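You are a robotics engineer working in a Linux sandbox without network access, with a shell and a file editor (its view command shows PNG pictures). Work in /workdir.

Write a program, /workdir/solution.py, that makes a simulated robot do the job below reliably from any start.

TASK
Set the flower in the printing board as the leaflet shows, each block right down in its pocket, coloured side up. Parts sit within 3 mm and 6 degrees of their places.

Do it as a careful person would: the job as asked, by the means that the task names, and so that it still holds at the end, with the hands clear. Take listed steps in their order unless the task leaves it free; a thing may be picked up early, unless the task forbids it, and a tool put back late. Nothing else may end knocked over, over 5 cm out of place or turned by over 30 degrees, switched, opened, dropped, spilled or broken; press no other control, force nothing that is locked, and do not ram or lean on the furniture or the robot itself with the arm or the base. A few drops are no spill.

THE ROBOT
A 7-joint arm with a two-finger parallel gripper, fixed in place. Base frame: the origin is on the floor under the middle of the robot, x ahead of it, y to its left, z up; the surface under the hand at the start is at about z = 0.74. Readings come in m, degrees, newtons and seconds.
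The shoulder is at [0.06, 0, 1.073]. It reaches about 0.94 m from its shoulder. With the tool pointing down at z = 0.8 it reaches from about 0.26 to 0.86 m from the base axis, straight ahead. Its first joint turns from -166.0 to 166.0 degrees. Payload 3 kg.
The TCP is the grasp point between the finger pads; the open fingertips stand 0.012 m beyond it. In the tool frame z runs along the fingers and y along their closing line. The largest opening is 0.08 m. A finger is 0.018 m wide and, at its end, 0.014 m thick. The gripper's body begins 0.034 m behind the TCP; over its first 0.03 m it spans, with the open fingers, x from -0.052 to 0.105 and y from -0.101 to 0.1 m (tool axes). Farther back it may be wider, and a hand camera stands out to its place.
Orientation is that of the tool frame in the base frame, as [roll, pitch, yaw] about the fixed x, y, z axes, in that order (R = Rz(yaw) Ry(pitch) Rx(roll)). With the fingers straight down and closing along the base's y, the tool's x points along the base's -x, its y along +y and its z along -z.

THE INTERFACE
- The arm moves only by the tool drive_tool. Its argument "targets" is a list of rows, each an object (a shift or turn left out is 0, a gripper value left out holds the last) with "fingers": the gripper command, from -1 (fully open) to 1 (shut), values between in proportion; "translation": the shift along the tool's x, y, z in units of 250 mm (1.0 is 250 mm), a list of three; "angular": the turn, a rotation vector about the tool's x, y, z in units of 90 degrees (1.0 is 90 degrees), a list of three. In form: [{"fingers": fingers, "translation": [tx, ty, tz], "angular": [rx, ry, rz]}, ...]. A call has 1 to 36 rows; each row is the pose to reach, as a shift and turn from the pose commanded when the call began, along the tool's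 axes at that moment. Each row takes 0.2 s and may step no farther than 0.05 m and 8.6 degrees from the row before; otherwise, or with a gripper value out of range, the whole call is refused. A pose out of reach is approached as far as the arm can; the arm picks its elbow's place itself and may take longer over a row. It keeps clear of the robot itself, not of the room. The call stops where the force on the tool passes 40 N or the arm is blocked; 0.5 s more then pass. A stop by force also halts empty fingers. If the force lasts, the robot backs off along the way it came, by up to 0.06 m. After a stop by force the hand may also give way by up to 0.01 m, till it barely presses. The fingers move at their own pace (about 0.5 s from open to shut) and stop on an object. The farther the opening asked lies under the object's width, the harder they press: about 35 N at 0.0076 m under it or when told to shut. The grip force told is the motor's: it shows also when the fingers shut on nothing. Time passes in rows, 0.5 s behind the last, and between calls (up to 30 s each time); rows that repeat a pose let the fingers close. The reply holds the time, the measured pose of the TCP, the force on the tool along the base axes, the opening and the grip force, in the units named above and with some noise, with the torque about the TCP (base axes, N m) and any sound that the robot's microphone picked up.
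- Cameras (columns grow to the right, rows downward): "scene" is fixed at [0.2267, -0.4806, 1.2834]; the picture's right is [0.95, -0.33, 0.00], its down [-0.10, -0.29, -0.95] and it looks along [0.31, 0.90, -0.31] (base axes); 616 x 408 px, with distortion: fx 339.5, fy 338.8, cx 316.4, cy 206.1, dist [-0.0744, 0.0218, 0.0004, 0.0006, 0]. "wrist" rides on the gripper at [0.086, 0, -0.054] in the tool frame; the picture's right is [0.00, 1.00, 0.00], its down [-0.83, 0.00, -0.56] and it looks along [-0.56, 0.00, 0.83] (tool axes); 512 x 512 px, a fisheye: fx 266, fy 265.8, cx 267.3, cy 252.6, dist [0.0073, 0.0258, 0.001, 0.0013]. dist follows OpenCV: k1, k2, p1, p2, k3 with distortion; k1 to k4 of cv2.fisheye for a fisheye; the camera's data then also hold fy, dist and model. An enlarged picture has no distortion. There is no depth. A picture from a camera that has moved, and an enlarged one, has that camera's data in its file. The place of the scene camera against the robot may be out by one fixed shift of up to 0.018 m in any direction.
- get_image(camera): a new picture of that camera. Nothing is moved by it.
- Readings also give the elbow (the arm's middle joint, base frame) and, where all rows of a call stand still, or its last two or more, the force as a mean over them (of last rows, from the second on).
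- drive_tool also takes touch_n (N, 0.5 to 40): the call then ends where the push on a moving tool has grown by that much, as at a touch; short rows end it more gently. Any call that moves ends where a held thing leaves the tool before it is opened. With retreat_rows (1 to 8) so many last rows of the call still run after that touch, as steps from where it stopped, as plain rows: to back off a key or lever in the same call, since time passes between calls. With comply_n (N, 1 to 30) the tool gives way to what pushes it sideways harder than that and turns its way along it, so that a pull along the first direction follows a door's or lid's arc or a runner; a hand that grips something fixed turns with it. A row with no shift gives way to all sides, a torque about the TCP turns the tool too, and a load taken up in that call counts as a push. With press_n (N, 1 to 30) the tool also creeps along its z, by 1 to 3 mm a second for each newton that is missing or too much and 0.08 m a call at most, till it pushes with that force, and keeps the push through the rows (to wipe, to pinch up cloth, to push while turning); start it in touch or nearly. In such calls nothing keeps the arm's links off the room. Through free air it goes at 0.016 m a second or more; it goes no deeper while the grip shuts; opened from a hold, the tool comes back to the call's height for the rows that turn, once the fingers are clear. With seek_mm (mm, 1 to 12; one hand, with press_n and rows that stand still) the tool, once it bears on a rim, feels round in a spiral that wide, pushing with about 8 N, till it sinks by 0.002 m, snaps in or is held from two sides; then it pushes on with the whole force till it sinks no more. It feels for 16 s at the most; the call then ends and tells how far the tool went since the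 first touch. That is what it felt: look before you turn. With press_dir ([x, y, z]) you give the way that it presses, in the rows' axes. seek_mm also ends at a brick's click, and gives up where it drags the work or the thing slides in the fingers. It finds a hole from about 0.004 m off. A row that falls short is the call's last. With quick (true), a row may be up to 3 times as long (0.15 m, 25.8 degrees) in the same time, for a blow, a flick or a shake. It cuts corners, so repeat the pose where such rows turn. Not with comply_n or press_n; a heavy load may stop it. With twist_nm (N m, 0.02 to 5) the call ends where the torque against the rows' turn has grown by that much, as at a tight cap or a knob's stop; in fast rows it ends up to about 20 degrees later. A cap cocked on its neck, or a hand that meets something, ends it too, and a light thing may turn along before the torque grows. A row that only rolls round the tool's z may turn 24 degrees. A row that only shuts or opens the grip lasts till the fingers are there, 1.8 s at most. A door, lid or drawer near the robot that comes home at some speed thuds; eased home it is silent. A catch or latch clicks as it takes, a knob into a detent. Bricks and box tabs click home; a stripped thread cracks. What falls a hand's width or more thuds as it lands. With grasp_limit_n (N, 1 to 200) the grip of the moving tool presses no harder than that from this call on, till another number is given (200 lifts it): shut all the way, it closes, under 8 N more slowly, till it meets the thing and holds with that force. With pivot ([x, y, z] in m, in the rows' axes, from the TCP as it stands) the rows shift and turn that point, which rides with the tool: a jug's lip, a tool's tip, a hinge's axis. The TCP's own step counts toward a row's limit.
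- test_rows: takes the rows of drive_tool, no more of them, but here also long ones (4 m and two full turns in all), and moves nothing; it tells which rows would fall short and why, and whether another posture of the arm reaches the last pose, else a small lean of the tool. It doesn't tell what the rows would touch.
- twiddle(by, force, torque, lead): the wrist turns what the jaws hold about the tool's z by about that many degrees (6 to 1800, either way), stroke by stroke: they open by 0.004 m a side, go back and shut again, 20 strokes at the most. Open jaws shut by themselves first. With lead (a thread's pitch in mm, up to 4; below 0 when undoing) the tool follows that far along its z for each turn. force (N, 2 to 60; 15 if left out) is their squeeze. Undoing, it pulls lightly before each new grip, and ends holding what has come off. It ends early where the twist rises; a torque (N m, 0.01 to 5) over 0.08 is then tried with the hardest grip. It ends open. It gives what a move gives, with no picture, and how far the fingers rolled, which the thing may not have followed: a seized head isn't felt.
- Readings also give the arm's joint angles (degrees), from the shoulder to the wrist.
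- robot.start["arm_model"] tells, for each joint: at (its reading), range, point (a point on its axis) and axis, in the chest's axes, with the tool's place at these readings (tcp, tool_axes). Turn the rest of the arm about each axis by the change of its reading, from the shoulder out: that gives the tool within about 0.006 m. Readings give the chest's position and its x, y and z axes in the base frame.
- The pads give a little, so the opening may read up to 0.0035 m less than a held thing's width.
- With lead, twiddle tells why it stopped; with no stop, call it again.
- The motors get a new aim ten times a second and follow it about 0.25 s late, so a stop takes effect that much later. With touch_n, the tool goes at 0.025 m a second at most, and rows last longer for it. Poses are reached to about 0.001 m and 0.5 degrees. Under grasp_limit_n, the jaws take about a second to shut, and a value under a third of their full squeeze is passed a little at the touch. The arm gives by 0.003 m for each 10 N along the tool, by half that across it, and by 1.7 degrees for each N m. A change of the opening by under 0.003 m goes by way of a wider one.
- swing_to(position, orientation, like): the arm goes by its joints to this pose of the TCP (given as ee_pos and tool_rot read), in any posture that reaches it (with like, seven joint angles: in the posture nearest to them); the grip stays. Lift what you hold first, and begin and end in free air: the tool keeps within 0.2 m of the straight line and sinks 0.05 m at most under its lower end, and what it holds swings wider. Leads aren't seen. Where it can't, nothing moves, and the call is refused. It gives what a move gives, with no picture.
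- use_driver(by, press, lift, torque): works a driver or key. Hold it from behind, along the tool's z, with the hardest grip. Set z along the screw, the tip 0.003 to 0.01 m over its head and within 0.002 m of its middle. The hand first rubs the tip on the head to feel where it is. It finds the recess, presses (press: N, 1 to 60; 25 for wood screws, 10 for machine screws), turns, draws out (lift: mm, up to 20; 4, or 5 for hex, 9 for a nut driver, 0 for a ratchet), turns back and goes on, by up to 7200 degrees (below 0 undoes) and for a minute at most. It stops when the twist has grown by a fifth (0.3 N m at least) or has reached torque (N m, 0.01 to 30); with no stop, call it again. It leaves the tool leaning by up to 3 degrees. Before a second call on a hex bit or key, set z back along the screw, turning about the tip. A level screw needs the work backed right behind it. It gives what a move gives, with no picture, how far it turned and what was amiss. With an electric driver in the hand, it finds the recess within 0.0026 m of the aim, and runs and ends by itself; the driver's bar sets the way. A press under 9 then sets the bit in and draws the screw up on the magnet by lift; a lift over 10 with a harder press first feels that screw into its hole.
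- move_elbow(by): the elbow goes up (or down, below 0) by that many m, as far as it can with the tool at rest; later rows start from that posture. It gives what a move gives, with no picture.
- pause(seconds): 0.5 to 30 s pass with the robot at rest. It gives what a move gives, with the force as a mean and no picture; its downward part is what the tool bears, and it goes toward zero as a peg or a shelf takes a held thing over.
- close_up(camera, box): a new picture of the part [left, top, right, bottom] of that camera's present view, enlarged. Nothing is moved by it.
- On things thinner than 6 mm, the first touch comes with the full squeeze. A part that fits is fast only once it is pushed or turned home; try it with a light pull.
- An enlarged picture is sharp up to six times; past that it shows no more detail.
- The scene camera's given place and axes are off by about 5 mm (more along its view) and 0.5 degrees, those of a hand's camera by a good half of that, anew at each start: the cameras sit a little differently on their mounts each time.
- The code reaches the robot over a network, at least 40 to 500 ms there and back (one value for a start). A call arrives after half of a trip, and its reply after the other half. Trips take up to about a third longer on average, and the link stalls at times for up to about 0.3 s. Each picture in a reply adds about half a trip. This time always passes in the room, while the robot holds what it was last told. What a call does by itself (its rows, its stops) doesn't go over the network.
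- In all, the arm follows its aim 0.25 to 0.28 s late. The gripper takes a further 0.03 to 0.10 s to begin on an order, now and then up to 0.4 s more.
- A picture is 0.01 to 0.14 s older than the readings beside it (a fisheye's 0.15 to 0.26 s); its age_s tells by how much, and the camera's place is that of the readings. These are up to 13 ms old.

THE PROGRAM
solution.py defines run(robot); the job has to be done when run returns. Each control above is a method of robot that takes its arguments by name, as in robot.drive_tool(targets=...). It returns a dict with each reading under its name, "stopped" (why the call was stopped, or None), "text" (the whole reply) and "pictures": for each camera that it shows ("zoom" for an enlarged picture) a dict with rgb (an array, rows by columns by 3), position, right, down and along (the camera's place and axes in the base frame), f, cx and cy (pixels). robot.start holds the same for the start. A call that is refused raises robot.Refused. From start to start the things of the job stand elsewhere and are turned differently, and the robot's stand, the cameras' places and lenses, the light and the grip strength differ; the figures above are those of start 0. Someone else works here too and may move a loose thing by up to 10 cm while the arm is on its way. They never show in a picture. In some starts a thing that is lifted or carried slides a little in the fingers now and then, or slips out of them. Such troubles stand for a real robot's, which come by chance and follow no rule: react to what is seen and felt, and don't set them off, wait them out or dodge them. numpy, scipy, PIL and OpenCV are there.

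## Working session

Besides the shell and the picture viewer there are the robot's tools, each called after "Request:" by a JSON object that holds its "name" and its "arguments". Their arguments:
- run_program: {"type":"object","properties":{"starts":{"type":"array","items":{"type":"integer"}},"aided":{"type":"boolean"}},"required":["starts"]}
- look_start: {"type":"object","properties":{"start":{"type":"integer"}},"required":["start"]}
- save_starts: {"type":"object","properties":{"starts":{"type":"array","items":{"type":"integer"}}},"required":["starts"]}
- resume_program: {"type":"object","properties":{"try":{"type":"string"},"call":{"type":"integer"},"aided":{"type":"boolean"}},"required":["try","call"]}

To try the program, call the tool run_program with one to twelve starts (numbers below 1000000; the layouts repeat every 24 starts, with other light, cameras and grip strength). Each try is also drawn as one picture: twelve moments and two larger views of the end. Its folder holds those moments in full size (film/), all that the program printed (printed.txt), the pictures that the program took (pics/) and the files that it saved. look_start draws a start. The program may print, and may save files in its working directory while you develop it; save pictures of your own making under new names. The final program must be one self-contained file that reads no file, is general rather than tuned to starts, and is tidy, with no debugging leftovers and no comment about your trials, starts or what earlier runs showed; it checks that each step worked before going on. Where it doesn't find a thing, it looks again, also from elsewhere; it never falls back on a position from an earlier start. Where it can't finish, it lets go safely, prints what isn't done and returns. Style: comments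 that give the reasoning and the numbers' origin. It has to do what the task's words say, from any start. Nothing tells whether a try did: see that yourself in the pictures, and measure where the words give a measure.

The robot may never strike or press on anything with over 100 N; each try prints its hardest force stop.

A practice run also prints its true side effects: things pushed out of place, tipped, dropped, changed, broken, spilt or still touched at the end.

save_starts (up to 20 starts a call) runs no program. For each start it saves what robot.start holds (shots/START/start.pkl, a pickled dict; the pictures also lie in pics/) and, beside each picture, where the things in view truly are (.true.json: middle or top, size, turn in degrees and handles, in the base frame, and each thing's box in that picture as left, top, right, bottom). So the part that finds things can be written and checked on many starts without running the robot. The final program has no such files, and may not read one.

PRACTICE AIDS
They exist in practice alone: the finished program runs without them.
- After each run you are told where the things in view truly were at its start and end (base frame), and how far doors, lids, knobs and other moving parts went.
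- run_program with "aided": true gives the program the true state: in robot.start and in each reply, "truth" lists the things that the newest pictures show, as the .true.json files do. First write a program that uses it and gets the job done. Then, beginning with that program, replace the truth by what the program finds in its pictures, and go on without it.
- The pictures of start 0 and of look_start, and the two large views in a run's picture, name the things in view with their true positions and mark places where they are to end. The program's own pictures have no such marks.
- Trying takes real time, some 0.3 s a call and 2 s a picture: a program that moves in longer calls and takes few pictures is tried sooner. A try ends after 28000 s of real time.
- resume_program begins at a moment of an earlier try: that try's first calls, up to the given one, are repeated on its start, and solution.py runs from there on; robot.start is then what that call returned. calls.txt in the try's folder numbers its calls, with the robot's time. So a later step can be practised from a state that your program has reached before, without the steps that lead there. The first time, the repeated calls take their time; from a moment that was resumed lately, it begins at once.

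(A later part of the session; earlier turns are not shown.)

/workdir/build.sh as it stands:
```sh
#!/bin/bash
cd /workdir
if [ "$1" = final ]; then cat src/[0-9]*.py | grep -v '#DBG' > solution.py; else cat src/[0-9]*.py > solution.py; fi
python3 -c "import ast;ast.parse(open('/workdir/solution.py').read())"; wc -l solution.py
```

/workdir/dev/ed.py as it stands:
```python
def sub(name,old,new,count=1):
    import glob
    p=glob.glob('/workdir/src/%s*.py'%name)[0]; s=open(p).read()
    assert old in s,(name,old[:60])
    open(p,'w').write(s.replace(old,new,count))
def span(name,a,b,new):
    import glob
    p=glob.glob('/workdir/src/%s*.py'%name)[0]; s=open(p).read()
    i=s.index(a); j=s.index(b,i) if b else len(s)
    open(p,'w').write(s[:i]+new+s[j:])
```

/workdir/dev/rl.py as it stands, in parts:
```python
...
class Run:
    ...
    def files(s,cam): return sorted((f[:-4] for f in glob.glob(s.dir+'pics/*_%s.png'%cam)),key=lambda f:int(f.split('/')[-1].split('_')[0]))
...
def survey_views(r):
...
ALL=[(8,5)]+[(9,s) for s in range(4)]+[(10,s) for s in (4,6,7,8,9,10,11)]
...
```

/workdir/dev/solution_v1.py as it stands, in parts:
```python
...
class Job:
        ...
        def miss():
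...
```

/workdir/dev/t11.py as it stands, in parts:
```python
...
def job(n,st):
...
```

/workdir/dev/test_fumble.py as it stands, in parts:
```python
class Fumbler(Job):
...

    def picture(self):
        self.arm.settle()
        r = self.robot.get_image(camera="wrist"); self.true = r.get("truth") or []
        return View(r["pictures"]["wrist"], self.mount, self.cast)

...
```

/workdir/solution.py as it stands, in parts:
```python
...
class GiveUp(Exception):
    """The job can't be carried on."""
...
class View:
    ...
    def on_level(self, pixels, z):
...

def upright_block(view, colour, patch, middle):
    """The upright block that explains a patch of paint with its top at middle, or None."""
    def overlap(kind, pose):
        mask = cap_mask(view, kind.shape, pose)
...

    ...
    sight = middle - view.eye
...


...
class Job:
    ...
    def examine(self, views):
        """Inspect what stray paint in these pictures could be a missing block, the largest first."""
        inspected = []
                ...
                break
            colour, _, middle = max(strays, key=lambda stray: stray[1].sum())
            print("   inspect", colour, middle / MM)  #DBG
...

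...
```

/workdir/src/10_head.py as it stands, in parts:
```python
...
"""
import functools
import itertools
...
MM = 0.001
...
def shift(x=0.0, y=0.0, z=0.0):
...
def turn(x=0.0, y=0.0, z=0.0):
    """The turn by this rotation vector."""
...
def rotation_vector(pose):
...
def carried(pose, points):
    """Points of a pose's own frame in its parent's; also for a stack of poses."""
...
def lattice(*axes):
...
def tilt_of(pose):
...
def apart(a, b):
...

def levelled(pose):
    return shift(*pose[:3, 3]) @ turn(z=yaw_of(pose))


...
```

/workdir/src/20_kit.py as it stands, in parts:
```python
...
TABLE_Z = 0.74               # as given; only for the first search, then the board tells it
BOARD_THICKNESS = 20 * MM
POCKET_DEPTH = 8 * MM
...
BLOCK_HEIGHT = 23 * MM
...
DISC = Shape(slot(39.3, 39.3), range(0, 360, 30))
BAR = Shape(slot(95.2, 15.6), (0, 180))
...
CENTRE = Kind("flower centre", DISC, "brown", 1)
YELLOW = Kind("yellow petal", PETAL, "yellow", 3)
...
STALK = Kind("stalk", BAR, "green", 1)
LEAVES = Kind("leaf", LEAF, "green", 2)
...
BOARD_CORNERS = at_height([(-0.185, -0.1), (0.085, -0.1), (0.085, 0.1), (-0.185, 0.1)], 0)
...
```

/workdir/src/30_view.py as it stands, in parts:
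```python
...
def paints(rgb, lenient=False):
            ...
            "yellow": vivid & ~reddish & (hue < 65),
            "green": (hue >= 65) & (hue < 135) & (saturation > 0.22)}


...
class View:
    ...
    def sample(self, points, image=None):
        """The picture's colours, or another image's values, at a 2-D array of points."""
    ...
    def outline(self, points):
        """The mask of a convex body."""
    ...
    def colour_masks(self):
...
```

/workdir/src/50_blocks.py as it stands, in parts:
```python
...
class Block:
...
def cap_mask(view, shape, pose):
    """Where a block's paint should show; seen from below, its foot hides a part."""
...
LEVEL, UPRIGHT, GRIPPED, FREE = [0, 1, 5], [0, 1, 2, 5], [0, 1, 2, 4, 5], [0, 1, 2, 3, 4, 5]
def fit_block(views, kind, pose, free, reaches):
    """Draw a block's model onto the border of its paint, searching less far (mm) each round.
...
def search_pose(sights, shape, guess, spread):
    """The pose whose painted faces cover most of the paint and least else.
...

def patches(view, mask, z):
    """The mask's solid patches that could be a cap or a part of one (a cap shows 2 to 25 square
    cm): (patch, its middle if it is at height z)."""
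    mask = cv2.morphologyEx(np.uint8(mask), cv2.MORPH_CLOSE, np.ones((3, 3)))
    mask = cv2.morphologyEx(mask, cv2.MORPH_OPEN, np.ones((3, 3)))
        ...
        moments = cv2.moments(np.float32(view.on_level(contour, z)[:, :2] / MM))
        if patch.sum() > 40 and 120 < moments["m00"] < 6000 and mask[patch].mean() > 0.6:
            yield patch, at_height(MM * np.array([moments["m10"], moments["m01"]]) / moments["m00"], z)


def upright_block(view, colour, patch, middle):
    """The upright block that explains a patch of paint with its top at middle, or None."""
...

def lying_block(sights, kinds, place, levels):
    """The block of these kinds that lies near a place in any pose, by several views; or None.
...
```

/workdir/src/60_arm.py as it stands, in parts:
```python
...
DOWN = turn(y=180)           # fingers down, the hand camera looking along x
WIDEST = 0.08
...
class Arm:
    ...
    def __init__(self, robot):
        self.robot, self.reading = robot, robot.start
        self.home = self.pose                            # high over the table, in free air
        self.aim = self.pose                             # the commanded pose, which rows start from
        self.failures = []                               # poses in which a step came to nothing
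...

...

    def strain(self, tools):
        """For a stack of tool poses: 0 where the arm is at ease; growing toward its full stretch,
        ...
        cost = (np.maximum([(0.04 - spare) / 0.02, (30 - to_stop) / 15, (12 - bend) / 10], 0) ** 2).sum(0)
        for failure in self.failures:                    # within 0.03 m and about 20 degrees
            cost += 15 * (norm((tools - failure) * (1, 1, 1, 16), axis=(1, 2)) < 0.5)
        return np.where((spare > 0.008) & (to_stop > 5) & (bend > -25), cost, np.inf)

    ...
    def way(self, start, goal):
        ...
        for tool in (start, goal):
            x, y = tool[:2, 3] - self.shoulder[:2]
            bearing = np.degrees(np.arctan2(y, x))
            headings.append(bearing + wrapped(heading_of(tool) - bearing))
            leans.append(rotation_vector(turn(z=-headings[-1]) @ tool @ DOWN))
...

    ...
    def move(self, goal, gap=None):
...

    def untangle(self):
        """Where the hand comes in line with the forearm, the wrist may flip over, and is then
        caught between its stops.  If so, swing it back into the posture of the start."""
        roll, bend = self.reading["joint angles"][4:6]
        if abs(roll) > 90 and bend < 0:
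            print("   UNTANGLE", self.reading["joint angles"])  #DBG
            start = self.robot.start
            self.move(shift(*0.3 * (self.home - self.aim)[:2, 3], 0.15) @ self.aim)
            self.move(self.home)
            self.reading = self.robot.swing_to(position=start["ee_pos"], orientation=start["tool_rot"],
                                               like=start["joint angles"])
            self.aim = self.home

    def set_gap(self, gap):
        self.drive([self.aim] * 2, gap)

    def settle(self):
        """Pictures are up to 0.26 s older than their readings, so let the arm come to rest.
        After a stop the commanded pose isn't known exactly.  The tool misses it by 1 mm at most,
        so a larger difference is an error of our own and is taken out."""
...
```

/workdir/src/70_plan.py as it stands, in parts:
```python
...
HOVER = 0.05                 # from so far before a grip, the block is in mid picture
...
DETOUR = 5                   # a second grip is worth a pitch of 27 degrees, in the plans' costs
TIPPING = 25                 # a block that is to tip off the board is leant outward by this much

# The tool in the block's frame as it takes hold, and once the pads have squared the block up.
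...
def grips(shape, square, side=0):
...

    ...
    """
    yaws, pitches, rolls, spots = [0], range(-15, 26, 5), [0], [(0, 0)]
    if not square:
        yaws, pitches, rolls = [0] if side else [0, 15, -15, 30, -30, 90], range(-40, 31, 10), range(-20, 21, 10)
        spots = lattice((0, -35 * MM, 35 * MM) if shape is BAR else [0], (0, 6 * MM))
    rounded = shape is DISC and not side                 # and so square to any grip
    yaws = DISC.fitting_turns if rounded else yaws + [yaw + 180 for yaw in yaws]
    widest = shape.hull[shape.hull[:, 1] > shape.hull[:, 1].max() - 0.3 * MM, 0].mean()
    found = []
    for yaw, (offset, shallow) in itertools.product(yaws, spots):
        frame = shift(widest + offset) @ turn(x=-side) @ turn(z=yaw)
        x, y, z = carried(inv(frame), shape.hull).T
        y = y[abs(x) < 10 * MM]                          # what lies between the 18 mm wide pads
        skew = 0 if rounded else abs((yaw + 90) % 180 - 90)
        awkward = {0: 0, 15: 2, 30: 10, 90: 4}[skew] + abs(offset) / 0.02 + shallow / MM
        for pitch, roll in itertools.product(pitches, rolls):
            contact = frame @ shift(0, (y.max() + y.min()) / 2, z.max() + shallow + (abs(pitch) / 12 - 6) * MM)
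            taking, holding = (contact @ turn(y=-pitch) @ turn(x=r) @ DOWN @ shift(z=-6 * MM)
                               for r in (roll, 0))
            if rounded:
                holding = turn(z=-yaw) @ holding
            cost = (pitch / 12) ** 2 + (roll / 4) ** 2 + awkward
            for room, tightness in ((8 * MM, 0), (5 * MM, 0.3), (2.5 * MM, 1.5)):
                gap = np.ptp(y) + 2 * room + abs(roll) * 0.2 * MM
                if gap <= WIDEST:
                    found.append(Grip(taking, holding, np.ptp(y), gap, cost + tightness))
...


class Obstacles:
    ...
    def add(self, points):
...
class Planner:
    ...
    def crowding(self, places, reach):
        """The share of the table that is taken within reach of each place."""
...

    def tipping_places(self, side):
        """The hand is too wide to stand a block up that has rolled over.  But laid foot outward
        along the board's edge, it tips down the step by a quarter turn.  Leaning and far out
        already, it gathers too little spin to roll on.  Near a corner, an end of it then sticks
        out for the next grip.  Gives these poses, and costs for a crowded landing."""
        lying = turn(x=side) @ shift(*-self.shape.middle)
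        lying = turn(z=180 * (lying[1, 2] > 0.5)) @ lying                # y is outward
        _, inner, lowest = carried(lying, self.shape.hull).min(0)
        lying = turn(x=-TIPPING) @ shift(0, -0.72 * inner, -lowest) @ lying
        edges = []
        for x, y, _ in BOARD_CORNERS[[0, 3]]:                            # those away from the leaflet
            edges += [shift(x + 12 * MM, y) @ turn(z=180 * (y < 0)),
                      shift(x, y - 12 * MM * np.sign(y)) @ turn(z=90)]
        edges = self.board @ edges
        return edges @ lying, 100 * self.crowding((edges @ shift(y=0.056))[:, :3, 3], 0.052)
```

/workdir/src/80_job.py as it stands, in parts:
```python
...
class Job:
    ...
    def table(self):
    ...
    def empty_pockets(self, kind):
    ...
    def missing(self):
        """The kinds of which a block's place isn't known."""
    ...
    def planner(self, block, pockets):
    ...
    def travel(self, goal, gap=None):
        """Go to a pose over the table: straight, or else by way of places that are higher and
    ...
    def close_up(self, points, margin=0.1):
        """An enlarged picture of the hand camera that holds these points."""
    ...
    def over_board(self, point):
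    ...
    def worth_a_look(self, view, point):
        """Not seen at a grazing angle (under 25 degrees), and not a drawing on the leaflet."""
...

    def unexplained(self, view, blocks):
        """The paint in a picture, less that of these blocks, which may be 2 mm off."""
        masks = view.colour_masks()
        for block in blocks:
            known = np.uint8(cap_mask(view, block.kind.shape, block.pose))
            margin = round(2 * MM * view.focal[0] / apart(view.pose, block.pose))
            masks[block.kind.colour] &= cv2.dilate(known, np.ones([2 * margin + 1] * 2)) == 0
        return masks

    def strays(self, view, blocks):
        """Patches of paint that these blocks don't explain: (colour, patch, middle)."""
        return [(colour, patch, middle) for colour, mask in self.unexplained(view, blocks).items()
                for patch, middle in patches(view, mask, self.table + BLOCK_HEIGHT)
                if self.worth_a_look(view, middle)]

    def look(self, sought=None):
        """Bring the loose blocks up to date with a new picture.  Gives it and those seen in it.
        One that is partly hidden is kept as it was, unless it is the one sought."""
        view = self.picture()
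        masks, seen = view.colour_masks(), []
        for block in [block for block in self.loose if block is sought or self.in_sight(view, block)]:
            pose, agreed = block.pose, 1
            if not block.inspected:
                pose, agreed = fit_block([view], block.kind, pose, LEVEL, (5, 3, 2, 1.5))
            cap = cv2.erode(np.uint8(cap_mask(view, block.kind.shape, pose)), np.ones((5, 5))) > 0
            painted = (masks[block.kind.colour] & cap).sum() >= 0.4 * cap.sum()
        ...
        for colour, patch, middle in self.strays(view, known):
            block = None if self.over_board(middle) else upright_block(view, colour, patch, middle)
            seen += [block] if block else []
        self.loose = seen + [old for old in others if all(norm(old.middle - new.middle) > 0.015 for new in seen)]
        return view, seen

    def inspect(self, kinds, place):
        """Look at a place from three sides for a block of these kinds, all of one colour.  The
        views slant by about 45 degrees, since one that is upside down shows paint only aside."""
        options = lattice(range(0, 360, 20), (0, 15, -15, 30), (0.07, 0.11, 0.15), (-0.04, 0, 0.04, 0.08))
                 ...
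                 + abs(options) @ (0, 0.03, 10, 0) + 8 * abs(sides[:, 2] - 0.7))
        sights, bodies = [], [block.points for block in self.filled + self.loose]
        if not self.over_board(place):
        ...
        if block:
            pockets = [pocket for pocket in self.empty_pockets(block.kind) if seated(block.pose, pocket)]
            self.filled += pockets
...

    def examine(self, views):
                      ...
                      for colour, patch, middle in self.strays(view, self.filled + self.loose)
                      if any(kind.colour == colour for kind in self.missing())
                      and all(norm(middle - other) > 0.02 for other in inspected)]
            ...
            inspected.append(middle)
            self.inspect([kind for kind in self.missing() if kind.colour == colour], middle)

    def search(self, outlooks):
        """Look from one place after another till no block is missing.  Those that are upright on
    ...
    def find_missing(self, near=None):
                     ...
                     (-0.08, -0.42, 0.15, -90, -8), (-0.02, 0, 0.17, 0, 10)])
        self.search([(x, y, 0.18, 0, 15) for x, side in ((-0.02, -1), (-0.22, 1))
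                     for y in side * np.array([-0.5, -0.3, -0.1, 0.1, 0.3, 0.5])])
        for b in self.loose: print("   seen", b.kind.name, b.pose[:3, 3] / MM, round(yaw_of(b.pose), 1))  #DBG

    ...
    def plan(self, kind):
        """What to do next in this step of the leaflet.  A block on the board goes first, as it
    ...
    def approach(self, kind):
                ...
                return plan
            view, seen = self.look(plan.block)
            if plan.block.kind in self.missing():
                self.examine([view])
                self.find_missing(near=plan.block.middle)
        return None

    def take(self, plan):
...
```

View /workdir/dev/m1.png

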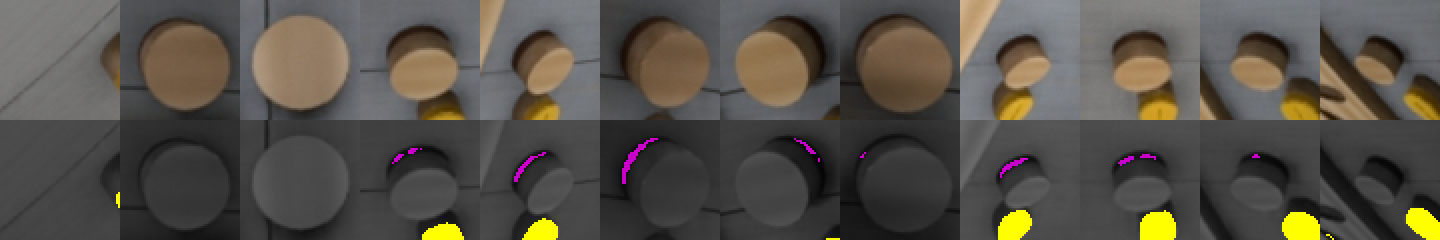

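```bash
cd /workdir/dev && python3 - <<'E'
from ed import *
# bare wood as a clue
sub('30','''            "green": (hue >= 65) & (hue < 135) & (saturation > 0.22)}''','''            "green": (hue >= 65) & (hue < 135) & (saturation > 0.22),
            "wood": ~vivid & (hue < 45) & (saturation > 0.2)}''')
span('50','def patches(view, mask, z):','    mask = cv2.morphologyEx(np.uint8(mask), cv2.MORPH_CLOSE','''def patches(view, mask, z, least):
    """The mask's solid patches from the least area (square mm) up to that of two blocks:
    (patch, its middle if it is at height z)."""
''')
sub('50','120 < moments["m00"] < 6000','least < moments["m00"] < 6000')
span('50','def lying_block(',None,'''def lying_block(sights, kind, place, levels):
    """The block that lies near a place in any pose, by several views, and how well it fits.
    levels are the heights of what it may lie flat on."""
    span = np.arange(-0.04, 0.041, 0.004)
    cube = place + lattice(span, span, span)
    paint = [view.sample(cube[None], cv2.GaussianBlur(np.float32(image > 0), (0, 0), 20))[0]
             for view, image in sights]
    x, y, z = cube[np.prod(np.add(paint, 0.05), 0).argmax()]             # where all views see paint
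    # Upside down it shows just a narrow band, which a search of all poses would miss.
    guesses = ([(shift(x, y, z) @ turn(x=side), (6, 6, 6, 90, 90, 90)) for side in (0, 180)]
               + [(shift(x, y, level) @ turn(x=180), (12, 12, 1, 2, 2, 120)) for level in levels])
    views = [view for view, _ in sights]
    found = [fit_block(views, kind, search_pose(sights, kind.shape, *guess), FREE, (3, 2, 1.5, 1))
             for guess in guesses]
    pose, agreed = max(found, key=lambda fit: fit[1])
    print("   lying", kind.name, pose[:3, 3] / MM, pose[2, :3], [round(float(f[1]), 2) for f in found])  #DBG
    # So flat a cap tells its tilt poorly: take it to stand upright where that fits about as well.
    upright, share = fit_block(views, kind, levelled(pose), UPRIGHT, (3, 1.5, 1))
    print("   upright", upright[2, 3], round(share, 2))  #DBG
    if share > agreed - 0.08 and abs(levels + BLOCK_HEIGHT - upright[2, 3]).min() < 2.5 * MM:
        pose = upright
    elif kind.shape is DISC:                             # let its x be level, as the others' is
        pose = pose @ turn(z=np.degrees(np.arctan2(-pose[2, 0], pose[2, 1])))
    block = Block(kind, pose, inspected=True)
    return block, agreed * (block.middle[2] > levels.min())


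''')
span('80','    def unexplained(self, view, blocks):','    def look(self, sought=None):','''    def unexplained(self, view, blocks):
        """The colours in a picture, less those of the board and these blocks, which may be 2 mm
        off.  Any block's shaded side may look brown."""
        def strike(colour, mask, pose):
            margin = round(2 * MM * view.focal[0] / apart(view.pose, pose))
            masks[colour] &= cv2.dilate(np.uint8(mask), np.ones([2 * margin + 1] * 2)) == 0

        masks = view.colour_masks()
        corners = np.vstack([BOARD_CORNERS, BOARD_CORNERS - (0, 0, BOARD_THICKNESS)])
        strike("wood", view.outline(carried(self.board, corners)), self.board)
        for block in blocks:
            strike(block.kind.colour, cap_mask(view, block.kind.shape, block.pose), block.pose)
            for colour in ("wood", "brown"):
                strike(colour, view.outline(block.points), block.pose)
        return masks

    def strays(self, view, blocks):
        """Patches that these blocks don't explain: (colour, patch, middle).  A tipped block may
        show little of its paint; upside down, it shows over 1000 square mm of bare wood."""
        top = self.table + BLOCK_HEIGHT
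        return [(colour, patch, middle) for colour, mask in self.unexplained(view, blocks).items()
                for patch, middle in patches(view, mask, top, 600 if colour == "wood" else 120)
                if self.worth_a_look(view, middle)]

''')
sub('80','''            block = None if self.over_board(middle) else upright_block(view, colour, patch, middle)
            seen += [block] if block else []
''','''            if colour != "wood" and not self.over_board(middle):
                block = upright_block(view, colour, patch, middle)
                seen += [block] if block else []
''')
sub('80','''    def inspect(self, kinds, place):
        """Look at a place from three sides for a block of these kinds, all of one colour.  The
        views slant by about 45 degrees, since one that is upside down shows paint only aside."""''',
'''    def inspect(self, place):
        """Look at a place from three sides for a missing block.  The views slant by about 45
        degrees, since one that is upside down shows paint only aside."""''')
span('80','        sights, bodies = [], [block.points','            pockets = [pocket for pocket in self.empty_pockets(block.kind) if seated','''        bodies = [block.points for block in self.filled + self.loose]
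        if not self.over_board(place):
            bodies.append(carried(self.board, BOARD_CORNERS))
        if np.isinf(costs.min()):
            return
        sights = {kind: [] for kind in self.missing()}
        for _ in range(3):
            best = np.argmin(costs + 0.2 * norm(tools - self.arm.aim, axis=(1, 2)))
            costs += 6 * np.maximum(sides @ sides[best], 0) ** 4         # the next from elsewhere
            self.travel(tools[best], WIDEST)
            view = self.close_up(place + lattice(*[(-0.055, 0.055)] * 2, [0]), margin=0)
            masks = self.unexplained(view, self.filled + self.loose)
            unpainted = np.where(sum(view.outline(body) for body in bodies), 0, -1)
            for kind in sights:
                sights[kind].append((view, np.where(masks[kind.colour], 1, unpainted)))
        levels = self.board[2, 3] - np.array([BOARD_THICKNESS, POCKET_DEPTH, 0])
        block, agreed = max((lying_block(sights[kind], kind, place, levels) for kind in sights),
                            key=lambda fit: fit[1])
        import pickle; pickle.dump(([(v.rgb.astype("uint8"), v.given, v.focal, v.middle, i.astype("int8")) for v, i in sights[block.kind]], [block.kind.name], place), open("inspect%d.pkl" % self.arm.reading["clock"], "wb"))  #DBG
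        if agreed > 0.5:
''')
sub('80','''if any(kind.colour == colour for kind in self.missing())''','''if any(colour in (kind.colour, "wood") for kind in self.missing())''')
sub('80','''            self.inspect([kind for kind in self.missing() if kind.colour == colour], middle)''','''            self.inspect(middle)''')
sub('80','''        self.search([(x, y, 0.18, 0, 15) for x, side in ((-0.02, -1), (-0.22, 1))
                     for y in side * np.array([-0.5, -0.3, -0.1, 0.1, 0.3, 0.5])])''',
'''        row = (-0.5, -0.3, -0.1, 0.1, 0.3, 0.5)
        self.search([(-0.02, y, 0.18, 0, 15) for y in row] + [(-0.1, -y, 0.18, 150, 0) for y in row])''')

# posture
sub('60','''        self.home = self.pose                            # high over the table, in free air
''','')
span('60','    def untangle(self):','    def set_gap(self, gap):','''    def untangle(self):
        """Along straight rows the elbow may drift aside, and the wrist or the shoulder flip over,
        till joints are caught at their stops.  If so, swing them back, high over the table."""
        _, _, swivel, _, roll, _, _ = self.reading["joint angles"]
        if self.holding or (abs(swivel) < 45 and abs(roll) < 90):
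            return
        print("   UNTANGLE", self.reading["clock"], self.reading["joint angles"])  #DBG
        bearing = self.bearing(self.aim)
        rest = shift(*self.shoulder[:2], TABLE_Z + 0.27) @ turn(z=bearing) @ shift(0.56) @ DOWN
        self.move(shift(*(rest - self.aim)[:3, 3] * (0.3, 0.3, 0.6)) @ self.aim)
        self.move(rest)
        with contextlib.suppress(self.robot.Refused):    # then go on as it is
            self.reading = self.robot.swing_to(position=rest[:3, 3].tolist(),
                                               orientation=[180, 0, bearing % 360 - 180],
                                               like=[bearing, 10, 0, 120, 0, 50, 0])
        print("   ->", self.reading["joint angles"], (self.pose - rest)[:3, 3] / MM, rotation_vector(inv(rest) @ self.pose))  #DBG
        self.aim = self.pose

''')
sub('60','''            x, y = tool[:2, 3] - self.shoulder[:2]
            bearing = np.degrees(np.arctan2(y, x))
''','''            bearing = self.bearing(tool)
''')
sub('60','''    def strain(self, tools):''','''    def bearing(self, pose):
        x, y = pose[:2, 3] - self.shoulder[:2]
        return float(np.degrees(np.arctan2(y, x)))

    def strain(self, tools):''')
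sub('10','import functools','import contextlib\nimport functools')
sub('80','''            view, seen = self.look(plan.block)
''','''            view, seen = self.look(plan.block)
            if difference(hover, self.arm.pose) > 0.15:  # a joint is at its stop
                print("   SHORT", self.arm.reading["joint angles"], difference(hover, self.arm.pose))  #DBG
                self.arm.failures.append(hover @ shift(z=HOVER))
                seen = []
''')
sub('60','''        for failure in self.failures:                    # within 0.03 m and about 20 degrees
            cost += 15 * (norm((tools - failure) * (1, 1, 1, 16), axis=(1, 2)) < 0.5)
''','''        for failure in self.failures:
            cost += 15 * (difference(tools, failure) < 0.5)
''')
sub('10','''def levelled(pose):''','''def difference(a, b):
    """How unlike poses are: 0.1 for each 6 mm or 4 degrees."""
    return norm((a - b) * (1, 1, 1, 16), axis=(-2, -1))


def levelled(pose):''')

# grips and tipping
span('70','    yaws, pitches, rolls, spots = [0], range(-15, 26, 5)','            cost = (pitch / 12) ** 2','''    yaws, pitches, rolls, spots = [0], range(-15, 26, 5), [0], [(0, 0)]
    if not square:
        yaws, pitches, rolls = [0, 15, -15, 30, -30], range(-40, 31, 10), range(-20, 21, 10)
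        if shape is DISC or abs(side) != 90:             # on its side, a block's tip lies too low
            yaws.append(90)
        spots = lattice((0, -35 * MM, 35 * MM) if shape is BAR else [0], (0, 6 * MM))
    rounded = shape is DISC and abs(side) != 90          # and so square to any grip
    yaws = DISC.fitting_turns if rounded else yaws + [yaw + 180 for yaw in yaws]
    widest = shape.hull[shape.hull[:, 1] > shape.hull[:, 1].max() - 0.3 * MM, 0].mean()
    found = []
    for yaw, (offset, shallow) in itertools.product(yaws, spots):
        frame = shift(widest + offset) @ turn(x=-side) @ turn(z=yaw)
        x, y, z = carried(inv(frame), shape.hull).T
        y = y[abs(x) < 10 * MM]                          # what lies between the 18 mm wide pads
        skew = 0 if rounded else abs((yaw + 90) % 180 - 90)
        depth = np.ptp(z) / 2 if abs(side) == skew == 90 else 6 * MM     # a wheel is held at its axle
        awkward = {0: 0, 15: 2, 30: 10, 90: 4}[skew] + abs(offset) / 0.02 + shallow / MM
        for pitch, roll in itertools.product(pitches, rolls):
            contact = shift(0, (y.max() + y.min()) / 2, z.max() - depth + shallow + abs(pitch) / 12 * MM)
            taking, holding = (frame @ contact @ turn(y=-pitch) @ turn(x=r) @ DOWN @ shift(z=-6 * MM)
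                               for r in (roll, 0))
            if rounded:
                holding = turn(x=-side) @ turn(z=90) @ inv(frame) @ holding
''')
span('70','    def tipping_places(self, side):',None,'''    def tipping_places(self, side):
        """The hand is too wide to stand a block up that has rolled over.  But laid foot outward
        along the board's edge, it tips down the step by a quarter turn.  Leaning and far out
        already, it gathers too little spin to roll on.  Near a corner, an end of it then sticks
        out for the next grip.  Gives these poses, and costs for a crowded landing."""
        lean = 65 if self.shape is DISC else 25          # the disc is wider than the step; it
        poses = []                                       # stands on its edge at 59 degrees
        for yaw in (0, 180):
            lying = turn(z=yaw) @ turn(x=side) @ shift(*-self.shape.middle)
            if lying[1, 2] < 0.5:                        # y is outward
                _, inner, lowest = carried(lying, self.shape.hull).min(0)
                lying = turn(x=-lean) @ shift(0, -0.72 * inner, -lowest) @ lying
                sunk = -BOARD_THICKNESS - carried(lying, self.shape.hull)[:, 2].min()
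                poses.append(shift(z=max(sunk, 0)) @ lying)
        edges = []
        for x, y, _ in BOARD_CORNERS[[0, 3]]:                            # those away from the leaflet
            edges += [shift(x + 12 * MM, y) @ turn(z=180 * (y < 0)),
                      shift(x, y - 12 * MM * np.sign(y)) @ turn(z=90)]
        edges = self.board @ edges
        costs = 100 * self.crowding((edges @ shift(y=0.056))[:, :3, 3], 0.052)
        return np.vstack([edges @ pose for pose in poses]), np.tile(costs, len(poses))


''')
sub('70','''TIPPING = 25                 # a block that is to tip off the board is leant outward by this much
''','')
E
cat > t22.py <<'E'
from t11 import *
def show(j,b):
    j.loose=[x for x in j.loose if norm(x.middle-b.middle)>.04]+[b]
    t=time.time(); p=j.planner(b,j.empty_pockets(b.kind)).best(); j.loose.remove(b)
    if np.isinf(p.cost): print('none'); return
    e=lambda T: np.round(Rotation.from_matrix((T@DOWN)[:3,:3]).as_euler('ZYX',degrees=True))
    print(b.kind.name,round(p.cost,1),'w',round(p.grip.width,3),'take',e(b.pose@p.grip.taking),'->',carried(inv(j.board),p.target[:3,3]),'tilt',round(tilt_of(p.target)),'tool',e(p.target@p.grip.holding) if p.grip.width else 'drag',round(time.time()-t,1),'s')
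j=job(9,2)
show(j,Block(CENTRE,shift(.596,-.132,.76)@turn(x=180),True))
show(j,Block(CENTRE,shift(.55,.12,.74)@turn(z=40)@turn(x=180),True))
show(j,Block(CENTRE,shift(.552,.011,.751)@turn(x=-142),True))
for yaw in (0,45,90,135,180,270): show(j,Block(CENTRE,shift(.55,.12,.759)@turn(z=yaw)@turn(x=90),True))
show(j,Block(CENTRE,shift(.552,.003,.759)@turn(x=90),True))
show(j,Block(CENTRE,shift(.537,-.012,.759)@turn(z=90)@turn(x=90),True))
j=job(10,9)
show(j,Block(YELLOW,shift(.827,-.241,.74)@turn(z=-90)@turn(x=180),True))
show(j,Block(YELLOW,shift(.819,-.261,.752)@turn(z=-88)@turn(x=-90),True))
show(j,Block(LEAVES,shift(.827,-.241,.74)@turn(z=-90)@turn(x=180),True))
show(j,Block(STALK,shift(.827,-.241,.74)@turn(z=-90)@turn(x=180),True))
show(j,Block(STALK,shift(.627,.041,.74)@turn(z=-90)@turn(x=180),True))
E
python3 t22.py
cat > t23.py <<'E'
from t11 import *
for n,st in ALL:
    j=job(n,st); r=Run(n,st); out=[]
    for v in survey_views(r): out+=[(c,int(p.sum()),carried(inv(j.board),m)[:2].round(2).tolist()) for c,p,m in j.strays(v,j.loose)]
    print(st,out)
r=Run(16,54); j=job(10,6); j.board=r.board; j.loose=[b for b in j.loose if b.kind is not CENTRE]
for f in r.files('wrist')[9:24]:
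    v=r.view(f); print(v.name,[(c,int(p.sum()),m[:2].round(2).tolist()) for c,p,m in j.strays(v,j.loose)])
E
python3 t23.py | cut -c1-260
```

```text
flower centre 7.8 w 0.038 take [150. -20.   0.] -> [-0.17  0.11 -0.  ] tilt 115 tool [90. 45.  0.] 0.9 s
flower centre 7.8 w 0.038 take [130. -20.   0.] -> [-0.17  0.11 -0.  ] tilt 115 tool [90. 45.  0.] 0.8 s
flower centre 7.8 w 0.038 take [-61.  13.  18.] -> [-0.17  0.11 -0.  ] tilt 115 tool [90. 45.  0.] 0.8 s
flower centre 9.7 w 0.038 take [ 90. -10.   0.] -> [-0.17  0.12  0.01] tilt 25 tool [90. 55. -0.] 0.8 s
flower centre 9.7 w 0.038 take [135. -10.   0.] -> [-0.17  0.12  0.01] tilt 25 tool [90. 55. -0.] 0.8 s
flower centre 9.7 w 0.038 take [180. -10.   0.] -> [-0.17  0.12  0.01] tilt 25 tool [90. 55. -0.] 0.8 s
flower centre 50.0 w 0 take [-0. 20. -0.] -> [-0.15  0.25 -0.  ] tilt 90 tool drag 0.8 s
flower centre 50.0 w 0 take [ 0. 20.  0.] -> [-0.16  0.26 -0.  ] tilt 90 tool drag 0.8 s
flower centre 10.5 w 0.038 take [ -0. -10.   0.] -> [-0.17  0.12  0.01] tilt 25 tool [90. 55. -0.] 0.8 s
flower centre 50.0 w 0 take [ 0. 20.  0.] -> [-0.16  0.14 -0.  ] tilt 90 tool drag 0.8 s
flower centre 50.0 w 0 take [-0. 20. -0.] -> [-0.23  0.1  -0.  ] tilt 90 tool drag 0.8 s
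yellow petal 23.9 w 0.054 take [  0. -10.  -0.] -> [-0.18 -0.11 -0.  ] tilt 155 tool [-90.  15.   0.] 0.2 s
yellow petal 37.8 w 0.036 take [122.  20. -10.] -> [-0.17 -0.1   0.01] tilt 65 tool [-161.   31.  -25.] 0.2 s
leaf 24.2 w 0.068 take [  0. -10.  -0.] -> [-0.18 -0.11 -0.  ] tilt 155 tool [-90.  15.   0.] 0.2 s
stalk 50.5 w 0.028 take [-120.   20.   20.] -> [-0.19 -0.09 -0.  ] tilt 155 tool [-109.   31.   25.] 0.6 s
stalk 8.3 w 0.014 take [90. -0.  0.] -> [-0.19 -0.09 -0.  ] tilt 155 tool [-90.  -0.  25.] 0.2 s
5 [('wood', 502, [0.19, 0.2]), ('wood', 381, [-0.07, -0.1])]
0 [('wood', 164, [0.12, -0.56]), ('wood', 631, [-0.35, -0.36]), ('wood', 1841, [0.23, -0.34]), ('wood', 635, [0.22, -0.64]), ('wood', 262, [0.12, -0.57]), ('wood', 1093, [-0.36, -0.38]), ('yellow', 51, [0.23, -0.25]), ('wood', 1298, [-0.35, -0.37]), ('wood', 5
1 [('wood', 497, [0.3, 0.33])]
2 [('wood', 547, [-0.35, -0.36]), ('wood', 1310, [0.23, -0.34])]
3 [('wood', 813, [-0.03, -0.61]), ('wood', 525, [-0.35, -0.36]), ('wood', 1393, [0.24, -0.34]), ('wood', 364, [0.2, -0.64]), ('wood', 1024, [-0.36, -0.38])]
4 [('wood', 552, [-0.35, -0.36]), ('wood', 1481, [0.23, -0.34])]
6 [('wood', 517, [-0.35, -0.36]), ('wood', 1351, [0.24, -0.34]), ('wood', 812, [0.16, -0.1]), ('wood', 240, [0.2, -0.64]), ('wood', 1022, [-0.36, -0.38])]
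7 [('wood', 403, [-0.07, -0.1]), ('wood', 191, [0.12, -0.56]), ('wood', 658, [-0.35, -0.36])]
8 [('wood', 698, [-0.13, 0.26]), ('wood', 339, [-0.44, 0.34]), ('wood', 518, [-0.15, 0.26]), ('wood', 232, [-0.2, -0.61]), ('wood', 546, [-0.35, -0.36]), ('wood', 1556, [0.24, -0.34]), ('wood', 536, [0.22, -0.64]), ('wood', 973, [-0.36, -0.38])]
9 [('wood', 1070, [0.2, 0.19]), ('wood', 283, [0.18, 0.18])]
10 [('wood', 507, [-0.35, -0.36]), ('wood', 1414, [0.24, -0.34]), ('wood', 1045, [-0.36, -0.38]), ('wood', 1425, [-0.44, 0.18]), ('wood', 1889, [-0.45, 0.16]), ('wood', 861, [-0.35, -0.35])]
11 [('wood', 743, [-0.13, 0.26]), ('wood', 560, [-0.35, -0.36]), ('wood', 1572, [0.24, -0.34]), ('wood', 519, [0.2, -0.64]), ('wood', 1012, [-0.36, -0.38])]
067_wrist [('wood', 622, [1.08, 0.16]), ('wood', 1663, [0.68, 0.06]), ('wood', 736, [0.67, -0.19])]
071_wrist [('wood', 1736, [0.68, 0.06])]
074_wrist []
078_wrist [('wood', 942, [0.67, 0.06])]
082_wrist [('wood', 608, [0.67, 0.05])]
085_wrist [('wood', 523, [0.37, -0.46]), ('wood', 1388, [0.96, -0.44]), ('wood', 1041, [0.89, -0.2])]
089_wrist [('wood', 439, [0.93, -0.74]), ('wood', 1017, [0.37, -0.48])]
093_wrist [('wood', 1492, [0.68, 0.05])]
120_wrist [('wood', 2995, [0.65, 0.55])]
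123_wrist [('wood', 1483, [0.68, 0.07])]
126_wrist [('wood', 1876, [0.68, 0.06])]
130_wrist [('wood', 317, [0.97, -0.45]), ('wood', 854, [0.68, 0.05])]
133_wrist [('wood', 473, [0.97, -0.47])]
137_wrist [('wood', 285, [0.96, -0.5])]
140_wrist [('wood', 989, [0.38, -0.75])]
```

```bash
cd /workdir/dev && python3 - <<'E'
from ed import *
sub('70','''        lean = 65 if self.shape is DISC else 25          # the disc is wider than the step; it
        poses = []                                       # stands on its edge at 59 degrees
''','''        # Upside down, the disc would only lean on the step, unless it is past its balance at 59.
        lean, poses = 65 if self.shape is DISC and abs(side) == 180 else 25, []
''')
E
python3 t22.py | head -11
cat > t23.py <<'E'
from t11 import *
def sol(p):
    c=cv2.findContours(np.uint8(p),cv2.RETR_EXTERNAL,cv2.CHAIN_APPROX_NONE)[0][0]; return round(cv2.contourArea(c)/cv2.contourArea(cv2.convexHull(c)),2)
for n,st in ALL:
    j=job(n,st); r=Run(n,st); out=[]
    for v in survey_views(r): out+=[sol(p) for c,p,m in j.strays(v,j.loose) if c=='wood']
    print(st,out)
for (n,st,lay,k,pl) in ((16,54,6,CENTRE,(.684,.06)),(16,58,10,YELLOW,(.248,-.405)),(16,57,9,YELLOW,(.827,-.241)),(16,57,9,STALK,(.654,.103))):
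  r=Run(n,st); j=job(10,lay); j.board=r.board; j.leaflet=r.leaflet; j.loose=[b for b in j.loose if b.kind is not k or k is YELLOW]; out=[]
  for f in (r.files('wrist')[9:60] if k is not STALK else r.files('wrist')[-70:]):
    v=r.view(f); out+=[sol(p) for c,p,m in j.strays(v,j.loose if k is not STALK else []) if c=='wood' and norm(m[:2]-pl)<.025]
  print(k.name,out)
E
python3 t23.py | cut -c1-260
```

```text
flower centre 7.8 w 0.038 take [150. -20.   0.] -> [-0.17  0.11 -0.  ] tilt 115 tool [90. 45.  0.] 1.0 s
flower centre 7.8 w 0.038 take [130. -20.   0.] -> [-0.17  0.11 -0.  ] tilt 115 tool [90. 45.  0.] 0.8 s
flower centre 7.8 w 0.038 take [-61.  13.  18.] -> [-0.17  0.11 -0.  ] tilt 115 tool [90. 45.  0.] 0.9 s
flower centre 5.0 w 0.023 take [180.  -0.   0.] -> [-0.17  0.11  0.02] tilt 65 tool [-180.    0.   25.] 0.8 s
flower centre 5.0 w 0.023 take [45.  0.  0.] -> [-0.17  0.11  0.02] tilt 65 tool [  0.   0. -25.] 0.7 s
flower centre 5.0 w 0.023 take [90. -0.  0.] -> [-0.17  0.11  0.02] tilt 65 tool [  0.   0. -25.] 0.7 s
flower centre 5.0 w 0.023 take [135.   0.   0.] -> [-0.17  0.11  0.02] tilt 65 tool [  0.   0. -25.] 0.8 s
flower centre 5.0 w 0.023 take [-0. -0.  0.] -> [-0.17  0.11  0.02] tilt 65 tool [-180.    0.   25.] 0.8 s
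flower centre 5.0 w 0.023 take [90. -0.  0.] -> [-0.17  0.11  0.02] tilt 65 tool [-180.    0.   25.] 0.8 s
flower centre 5.0 w 0.023 take [ 0. -0.  0.] -> [-0.17  0.11  0.02] tilt 65 tool [  0.   0. -25.] 0.8 s
flower centre 5.0 w 0.023 take [90. -0.  0.] -> [-0.17  0.11  0.02] tilt 65 tool [  0.   0. -25.] 0.7 s
5 [0.71, 0.79]
0 [0.73, 0.89, 0.67, 0.88, 0.7, 0.87, 0.86, 0.83]
1 [0.86]
2 [0.87, 0.59]
3 [0.25, 0.87, 0.61, 0.93, 0.86]
4 [0.86, 0.62]
6 [0.87, 0.59, 0.83, 0.94, 0.86]
7 [0.77, 0.8, 0.88]
8 [0.71, 0.84, 0.7, 0.66, 0.89, 0.64, 0.9, 0.88]
9 [0.63, 0.66]
10 [0.85, 0.6, 0.87, 0.94, 0.95, 0.86]
11 [0.71, 0.86, 0.64, 0.95, 0.88]
flower centre [0.98, 0.98, 0.94, 0.96, 0.98, 0.98, 0.98, 0.99, 0.9, 0.88, 0.97, 0.96, 0.98, 0.94, 0.95, 0.98, 0.98, 0.98, 0.98, 0.89, 0.89, 0.97, 0.97]
yellow petal [0.98, 0.97, 0.98, 0.95, 0.94, 0.98, 0.97, 0.98, 0.98, 0.96, 0.98, 0.98, 0.98, 0.95, 0.98, 0.98, 0.98, 0.98, 0.98, 0.98]
yellow petal [0.92, 0.88, 0.94, 0.92, 0.91, 0.92, 0.88, 0.83, 0.81, 0.81, 0.97, 0.96, 0.95, 0.89, 0.95, 0.92, 0.92, 0.92, 0.91, 0.88, 0.87, 0.89, 0.96, 0.94, 0.9]
stalk [0.96, 0.96, 0.95, 0.95, 0.95, 0.97]
```

```bash
cd /workdir/dev && python3 - <<'E'
from ed import *
span('50','def patches(','def upright_block','''def patches(view, colour, mask, z):
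    """The mask's patches that could be of a block: (patch, its middle if it is at height z).

    A cap shows 200 to 2500 square mm of paint.  A block that is upside down shows less, but over
    1000 of bare wood, with a convex outline that tells it from the table's worn spots.
    """
    least, convex = (600, 0.9) if colour == "wood" else (120, 0)
    mask = cv2.morphologyEx(np.uint8(mask), cv2.MORPH_CLOSE, np.ones((3, 3)))
    mask = cv2.morphologyEx(mask, cv2.MORPH_OPEN, np.ones((3, 3)))
    for contour in cv2.findContours(mask, cv2.RETR_EXTERNAL, cv2.CHAIN_APPROX_NONE)[0]:
        patch = cv2.drawContours(np.zeros_like(mask), [contour], 0, 1, -1).astype(bool)
        outline = np.float32(view.on_level(contour, z)[:, :2] / MM)
        area, x, y = (cv2.moments(outline)[name] for name in ("m00", "m10", "m01"))
        solid = mask[patch].mean() > 0.6 and area > convex * cv2.contourArea(cv2.convexHull(outline))
        if patch.sum() > 40 and least < area < 6000 and solid:
            yield patch, np.array([x / area * MM, y / area * MM, z])


''')
span('80','    def strays(self, view, blocks):','    def look(self','''    def strays(self, view, blocks):
        """Patches that these blocks don't explain: (colour, patch, middle)."""
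        return [(colour, patch, middle) for colour, mask in self.unexplained(view, blocks).items()
                for patch, middle in patches(view, colour, mask, self.table + BLOCK_HEIGHT)
                if self.worth_a_look(view, middle)]

''')
sub('80','''        """Inspect what stray paint in these pictures could be a missing block, the largest first."""''',
'''        """Inspect what in these pictures could be a missing block: paint first, the largest first."""''')
sub('80','key=lambda stray: stray[1].sum())','key=lambda s: (s[0] != "wood", s[1].sum()))')
s=open('test_fumble.py').read()
s=s.replace('''    def inspect(self, kinds, place):
        super().inspect(kinds, place)
''','''    def inspect(self, place):
        kinds = self.missing()
        super().inspect(place)
''').replace('''    def picture(self):
''','''    def picture(self):
        if self.arm.reading["clock"] > 1500: raise GiveUp("TIME")
''')
open('test_fumble.py','w').write(s)
E
python3 t23.py | cut -c1-200; cd ..;  ./build.sh && (cat dev/test_fumble.py; echo "SEED, FUMBLES = 0, (1, 1, 1, 1, 1)") >> solution.py; nproc
```

```text
5 []
0 []
1 []
2 []
3 [0.93]
4 []
6 [0.94]
7 []
8 [0.9]
9 []
10 [0.94, 0.95]
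11 [0.95]
flower centre [0.98, 0.98, 0.94, 0.96, 0.98, 0.98, 0.98, 0.99, 0.97, 0.96, 0.98, 0.94, 0.95, 0.98, 0.98, 0.98, 0.98, 0.97, 0.97]
yellow petal [0.98, 0.97, 0.98, 0.95, 0.94, 0.98, 0.97, 0.98, 0.98, 0.96, 0.98, 0.98, 0.98, 0.95, 0.98, 0.98, 0.98, 0.98, 0.98, 0.98]
yellow petal [0.92, 0.94, 0.92, 0.91, 0.92, 0.97, 0.96, 0.95, 0.95, 0.92, 0.92, 0.92, 0.91, 0.89, 0.96, 0.94, 0.9]
stalk [0.96, 0.96, 0.95, 0.95, 0.95, 0.97]
1446 solution.py
2
```

Request:
{"name": "run_program", "arguments": {"starts": [50,57,58,54], "aided": true}}

```text
start 50: the program ran to its end; ended at 668 s after 398 calls; force stops 0; side effects: none; picture: runs/017_start50/film.png
truly, at the start (base frame, m): flower centre block middle [0.637, 0.094, 0.751], turned 172.0 degrees; yellow petal block middle [0.793, 0.055, 0.752], turned 74.0 degrees; orange petal block middle [0.656, -0.277, 0.752], turned -89.0 degrees; yellow petal block middle [0.563, -0.296, 0.752], turned 155.0 degrees; orange petal block middle [0.726, 0.199, 0.752], turned -3.0 degrees; yellow petal block middle [0.719, -0.285, 0.752], turned 176.0 degrees; orange petal block middle [0.712, 0.061, 0.752], turned -6.0 degrees; stalk block middle [0.744, -0.423, 0.751], turned 8.0 degrees; leaf block middle [0.806, -0.275, 0.752], turned -119.0 degrees; leaf block middle [0.576, 0.265, 0.752], turned 142.0 degrees
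truly, at the end (base frame, m): flower centre block middle [0.725, -0.1, 0.763], turned 61.0 degrees; yellow petal block middle [0.773, -0.073, 0.764], turned 30.0 degrees; orange petal block middle [0.677, -0.128, 0.764], turned -151.0 degrees; yellow petal block middle [0.677, -0.073, 0.764], turned 150.0 degrees; orange petal block middle [0.725, -0.045, 0.764], turned 90.0 degrees; yellow petal block middle [0.725, -0.155, 0.764], turned -91.0 degrees; orange petal block middle [0.773, -0.128, 0.764], turned -30.0 degrees; stalk block middle [0.599, -0.099, 0.764], turned 0.0 degrees; leaf block middle [0.591, -0.151, 0.764], turned -60.0 degrees; leaf block middle [0.59, -0.048, 0.764], turned 61.0 degrees; flower leaflet middle [0.992, -0.062, 0.873], turned -84.0 degrees
                                                                                                                                                                                                                                                                                                                                                                                                                                                                                                                                                                                                                                                                                                                                                                                                                                                                                                                                                                                                                                                                                                                                                                                                                                                                                                                                                                                                                                                                                                                                                                                                                                                                        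                                                                                                                                                                                                                                                                                                                                                                                                                                                                                                                                                                                                                                                                                                                                                                                                                                                                                                                          .

start 57: the program ran to its end; ended at 927 s after 481 calls; force stops 0; side effects: none; picture: runs/017_start57/film.png
truly, at the start (base frame, m): flower centre block middle [0.525, 0.036, 0.751], turned 67.0 degrees; yellow petal block middle [0.598, 0.108, 0.752], turned -42.0 degrees; orange petal block middle [0.491, -0.274, 0.752], turned -62.0 degrees; yellow petal block middle [0.562, -0.278, 0.752], turned -174.0 degrees; orange petal block middle [0.765, 0.06, 0.752], turned 171.0 degrees; yellow petal block middle [0.71, -0.245, 0.752], turned 145.0 degrees; orange petal block middle [0.703, 0.138, 0.752], turned 16.0 degrees; stalk block middle [0.58, -0.454, 0.751], turned -10.0 degrees; leaf block middle [0.76, -0.36, 0.752], turned 84.0 degrees; leaf block middle [0.639, 0.267, 0.752], turned 71.0 degrees
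truly, at the end (base frame, m): flower centre block middle [0.725, -0.1, 0.763], turned 80.0 degrees; yellow petal block middle [0.773, -0.072, 0.764], turned 30.0 degrees; orange petal block middle [0.725, -0.045, 0.764], turned 90.0 degrees; yellow petal block middle [0.725, -0.155, 0.764], turned -90.0 degrees; orange petal block middle [0.677, -0.127, 0.764], turned -150.0 degrees; yellow petal block middle [0.677, -0.072, 0.764], turned 149.0 degrees; orange petal block middle [0.772, -0.128, 0.764], turned -31.0 degrees; stalk block middle [0.598, -0.1, 0.764], turned 0.0 degrees; leaf block middle [0.591, -0.048, 0.764], turned 61.0 degrees; leaf block middle [0.592, -0.153, 0.767], turned -60.0 degrees; flower leaflet middle [0.958, -0.191, 0.873], turned -96.0 degrees
                                                                                                                                                                                                                                                                                                                                                                                                                                                                                                                                                                                                                                                                                                                                                                                                                                                                                                                                                                                                                                                                                                                                                                                                                                                                                                                                                                                                                                                                                                                                                                                                                                                                         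                                                                                                                                                                                                                                                                                                                                                                                                                                                                                                                                                                                                                                                                                                                                                                                                                                                                                                                         .

start 58: the program ran to its end; ended at 824 s after 431 calls; force stops 1, the hardest at 40 N; side effects: none; picture: runs/017_start58/film.png
truly, at the start (base frame, m): flower centre block middle [0.33, -0.255, 0.751], turned -26.0 degrees; yellow petal block middle [0.518, -0.363, 0.752], turned 47.0 degrees; orange petal block middle [0.215, -0.516, 0.752], turned -177.0 degrees; yellow petal block middle [0.183, -0.592, 0.752], turned 13.0 degrees; orange petal block middle [0.435, -0.276, 0.752], turned -14.0 degrees; yellow petal block middle [0.315, -0.664, 0.752], turned 141.0 degrees; orange petal block middle [0.593, -0.433, 0.752], turned 62.0 degrees; stalk block middle [0.19, -0.737, 0.751], turned 131.0 degrees; leaf block middle [0.387, -0.75, 0.752], turned -46.0 degrees; leaf block middle [0.646, -0.184, 0.752], turned -110.0 degrees
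truly, at the end (base frame, m): flower centre block middle [0.477, -0.548, 0.763], turned 36.0 degrees; yellow petal block middle [0.463, -0.495, 0.764], turned 105.0 degrees; orange petal block middle [0.425, -0.534, 0.764], turned 166.0 degrees; yellow petal block middle [0.53, -0.562, 0.764], turned -15.0 degrees; orange petal block middle [0.491, -0.601, 0.764], turned -74.0 degrees; yellow petal block middle [0.437, -0.587, 0.764], turned -135.0 degrees; orange petal block middle [0.516, -0.509, 0.764], turned 45.0 degrees; stalk block middle [0.388, -0.459, 0.764], turned 135.0 degrees; leaf block middle [0.419, -0.417, 0.764], turned 15.0 degrees; leaf block middle [0.346, -0.491, 0.764], turned -105.0 degrees; flower leaflet middle [0.686, -0.674, 0.873], turned -142.0 degrees
                                                                                                                                                                                                                                                                                                                                                                                                                                                                                                                                                                                                                                                                                                                                                                                                                                                                                                                                                                                                                                                                                                                                                                                                                                                                                                                                                                                                                                                                                                                                                                                                                                                                 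                                                                                                                                                                                                                                                                                                                                                                                                                                                                                                                                                                                                                                                                                                                                                                                                                                                                                                                                 .

start 54: the program ran to its end; ended at 924 s after 489 calls; force stops 0; side effects: none; picture: runs/017_start54/film.png
truly, at the start (base frame, m): flower centre block middle [0.532, 0.032, 0.751], turned -129.0 degrees; yellow petal block middle [0.743, 0.08, 0.752], turned -173.0 degrees; orange petal block middle [0.541, -0.247, 0.752], turned -13.0 degrees; yellow petal block middle [0.58, -0.314, 0.752], turned 177.0 degrees; orange petal block middle [0.687, 0.167, 0.752], turned 1.0 degrees; yellow petal block middle [0.753, -0.249, 0.752], turned -45.0 degrees; orange petal block middle [0.704, 0.223, 0.752], turned -28.0 degrees; stalk block middle [0.667, -0.488, 0.751], turned -64.0 degrees; leaf block middle [0.766, -0.403, 0.752], turned -178.0 degrees; leaf block middle [0.611, 0.324, 0.752], turned -112.0 degrees
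truly, at the end (base frame, m): flower centre block middle [0.725, -0.101, 0.763], turned 180.0 degrees; yellow petal block middle [0.678, -0.073, 0.764], turned 151.0 degrees; orange petal block middle [0.772, -0.128, 0.764], turned -30.0 degrees; yellow petal block middle [0.772, -0.073, 0.764], turned 30.0 degrees; orange petal block middle [0.677, -0.128, 0.764], turned -150.0 degrees; yellow petal block middle [0.725, -0.155, 0.764], turned -90.0 degrees; orange petal block middle [0.725, -0.046, 0.764], turned 90.0 degrees; stalk block middle [0.598, -0.1, 0.764], turned 1.0 degrees; leaf block middle [0.591, -0.153, 0.764], turned -60.0 degrees; leaf block middle [0.591, -0.048, 0.764], turned 60.0 degrees; flower leaflet middle [0.993, -0.052, 0.873], turned -97.0 degrees
                                                                                                                                                                                                                                                                                                                                                                                                                                                                                                                                                                                                                                                                                                                                                                                                                                                                                                                                                                                                                                                                                                                                                                                                                                                                                                                                                                                                                                                                                                                                                                                                                                                                      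                                                                                                                                                                                                                                                                                                                                                                                                                                                                                                                                                                                                                                                                                                                                                                                                                                                                                                                            .
```

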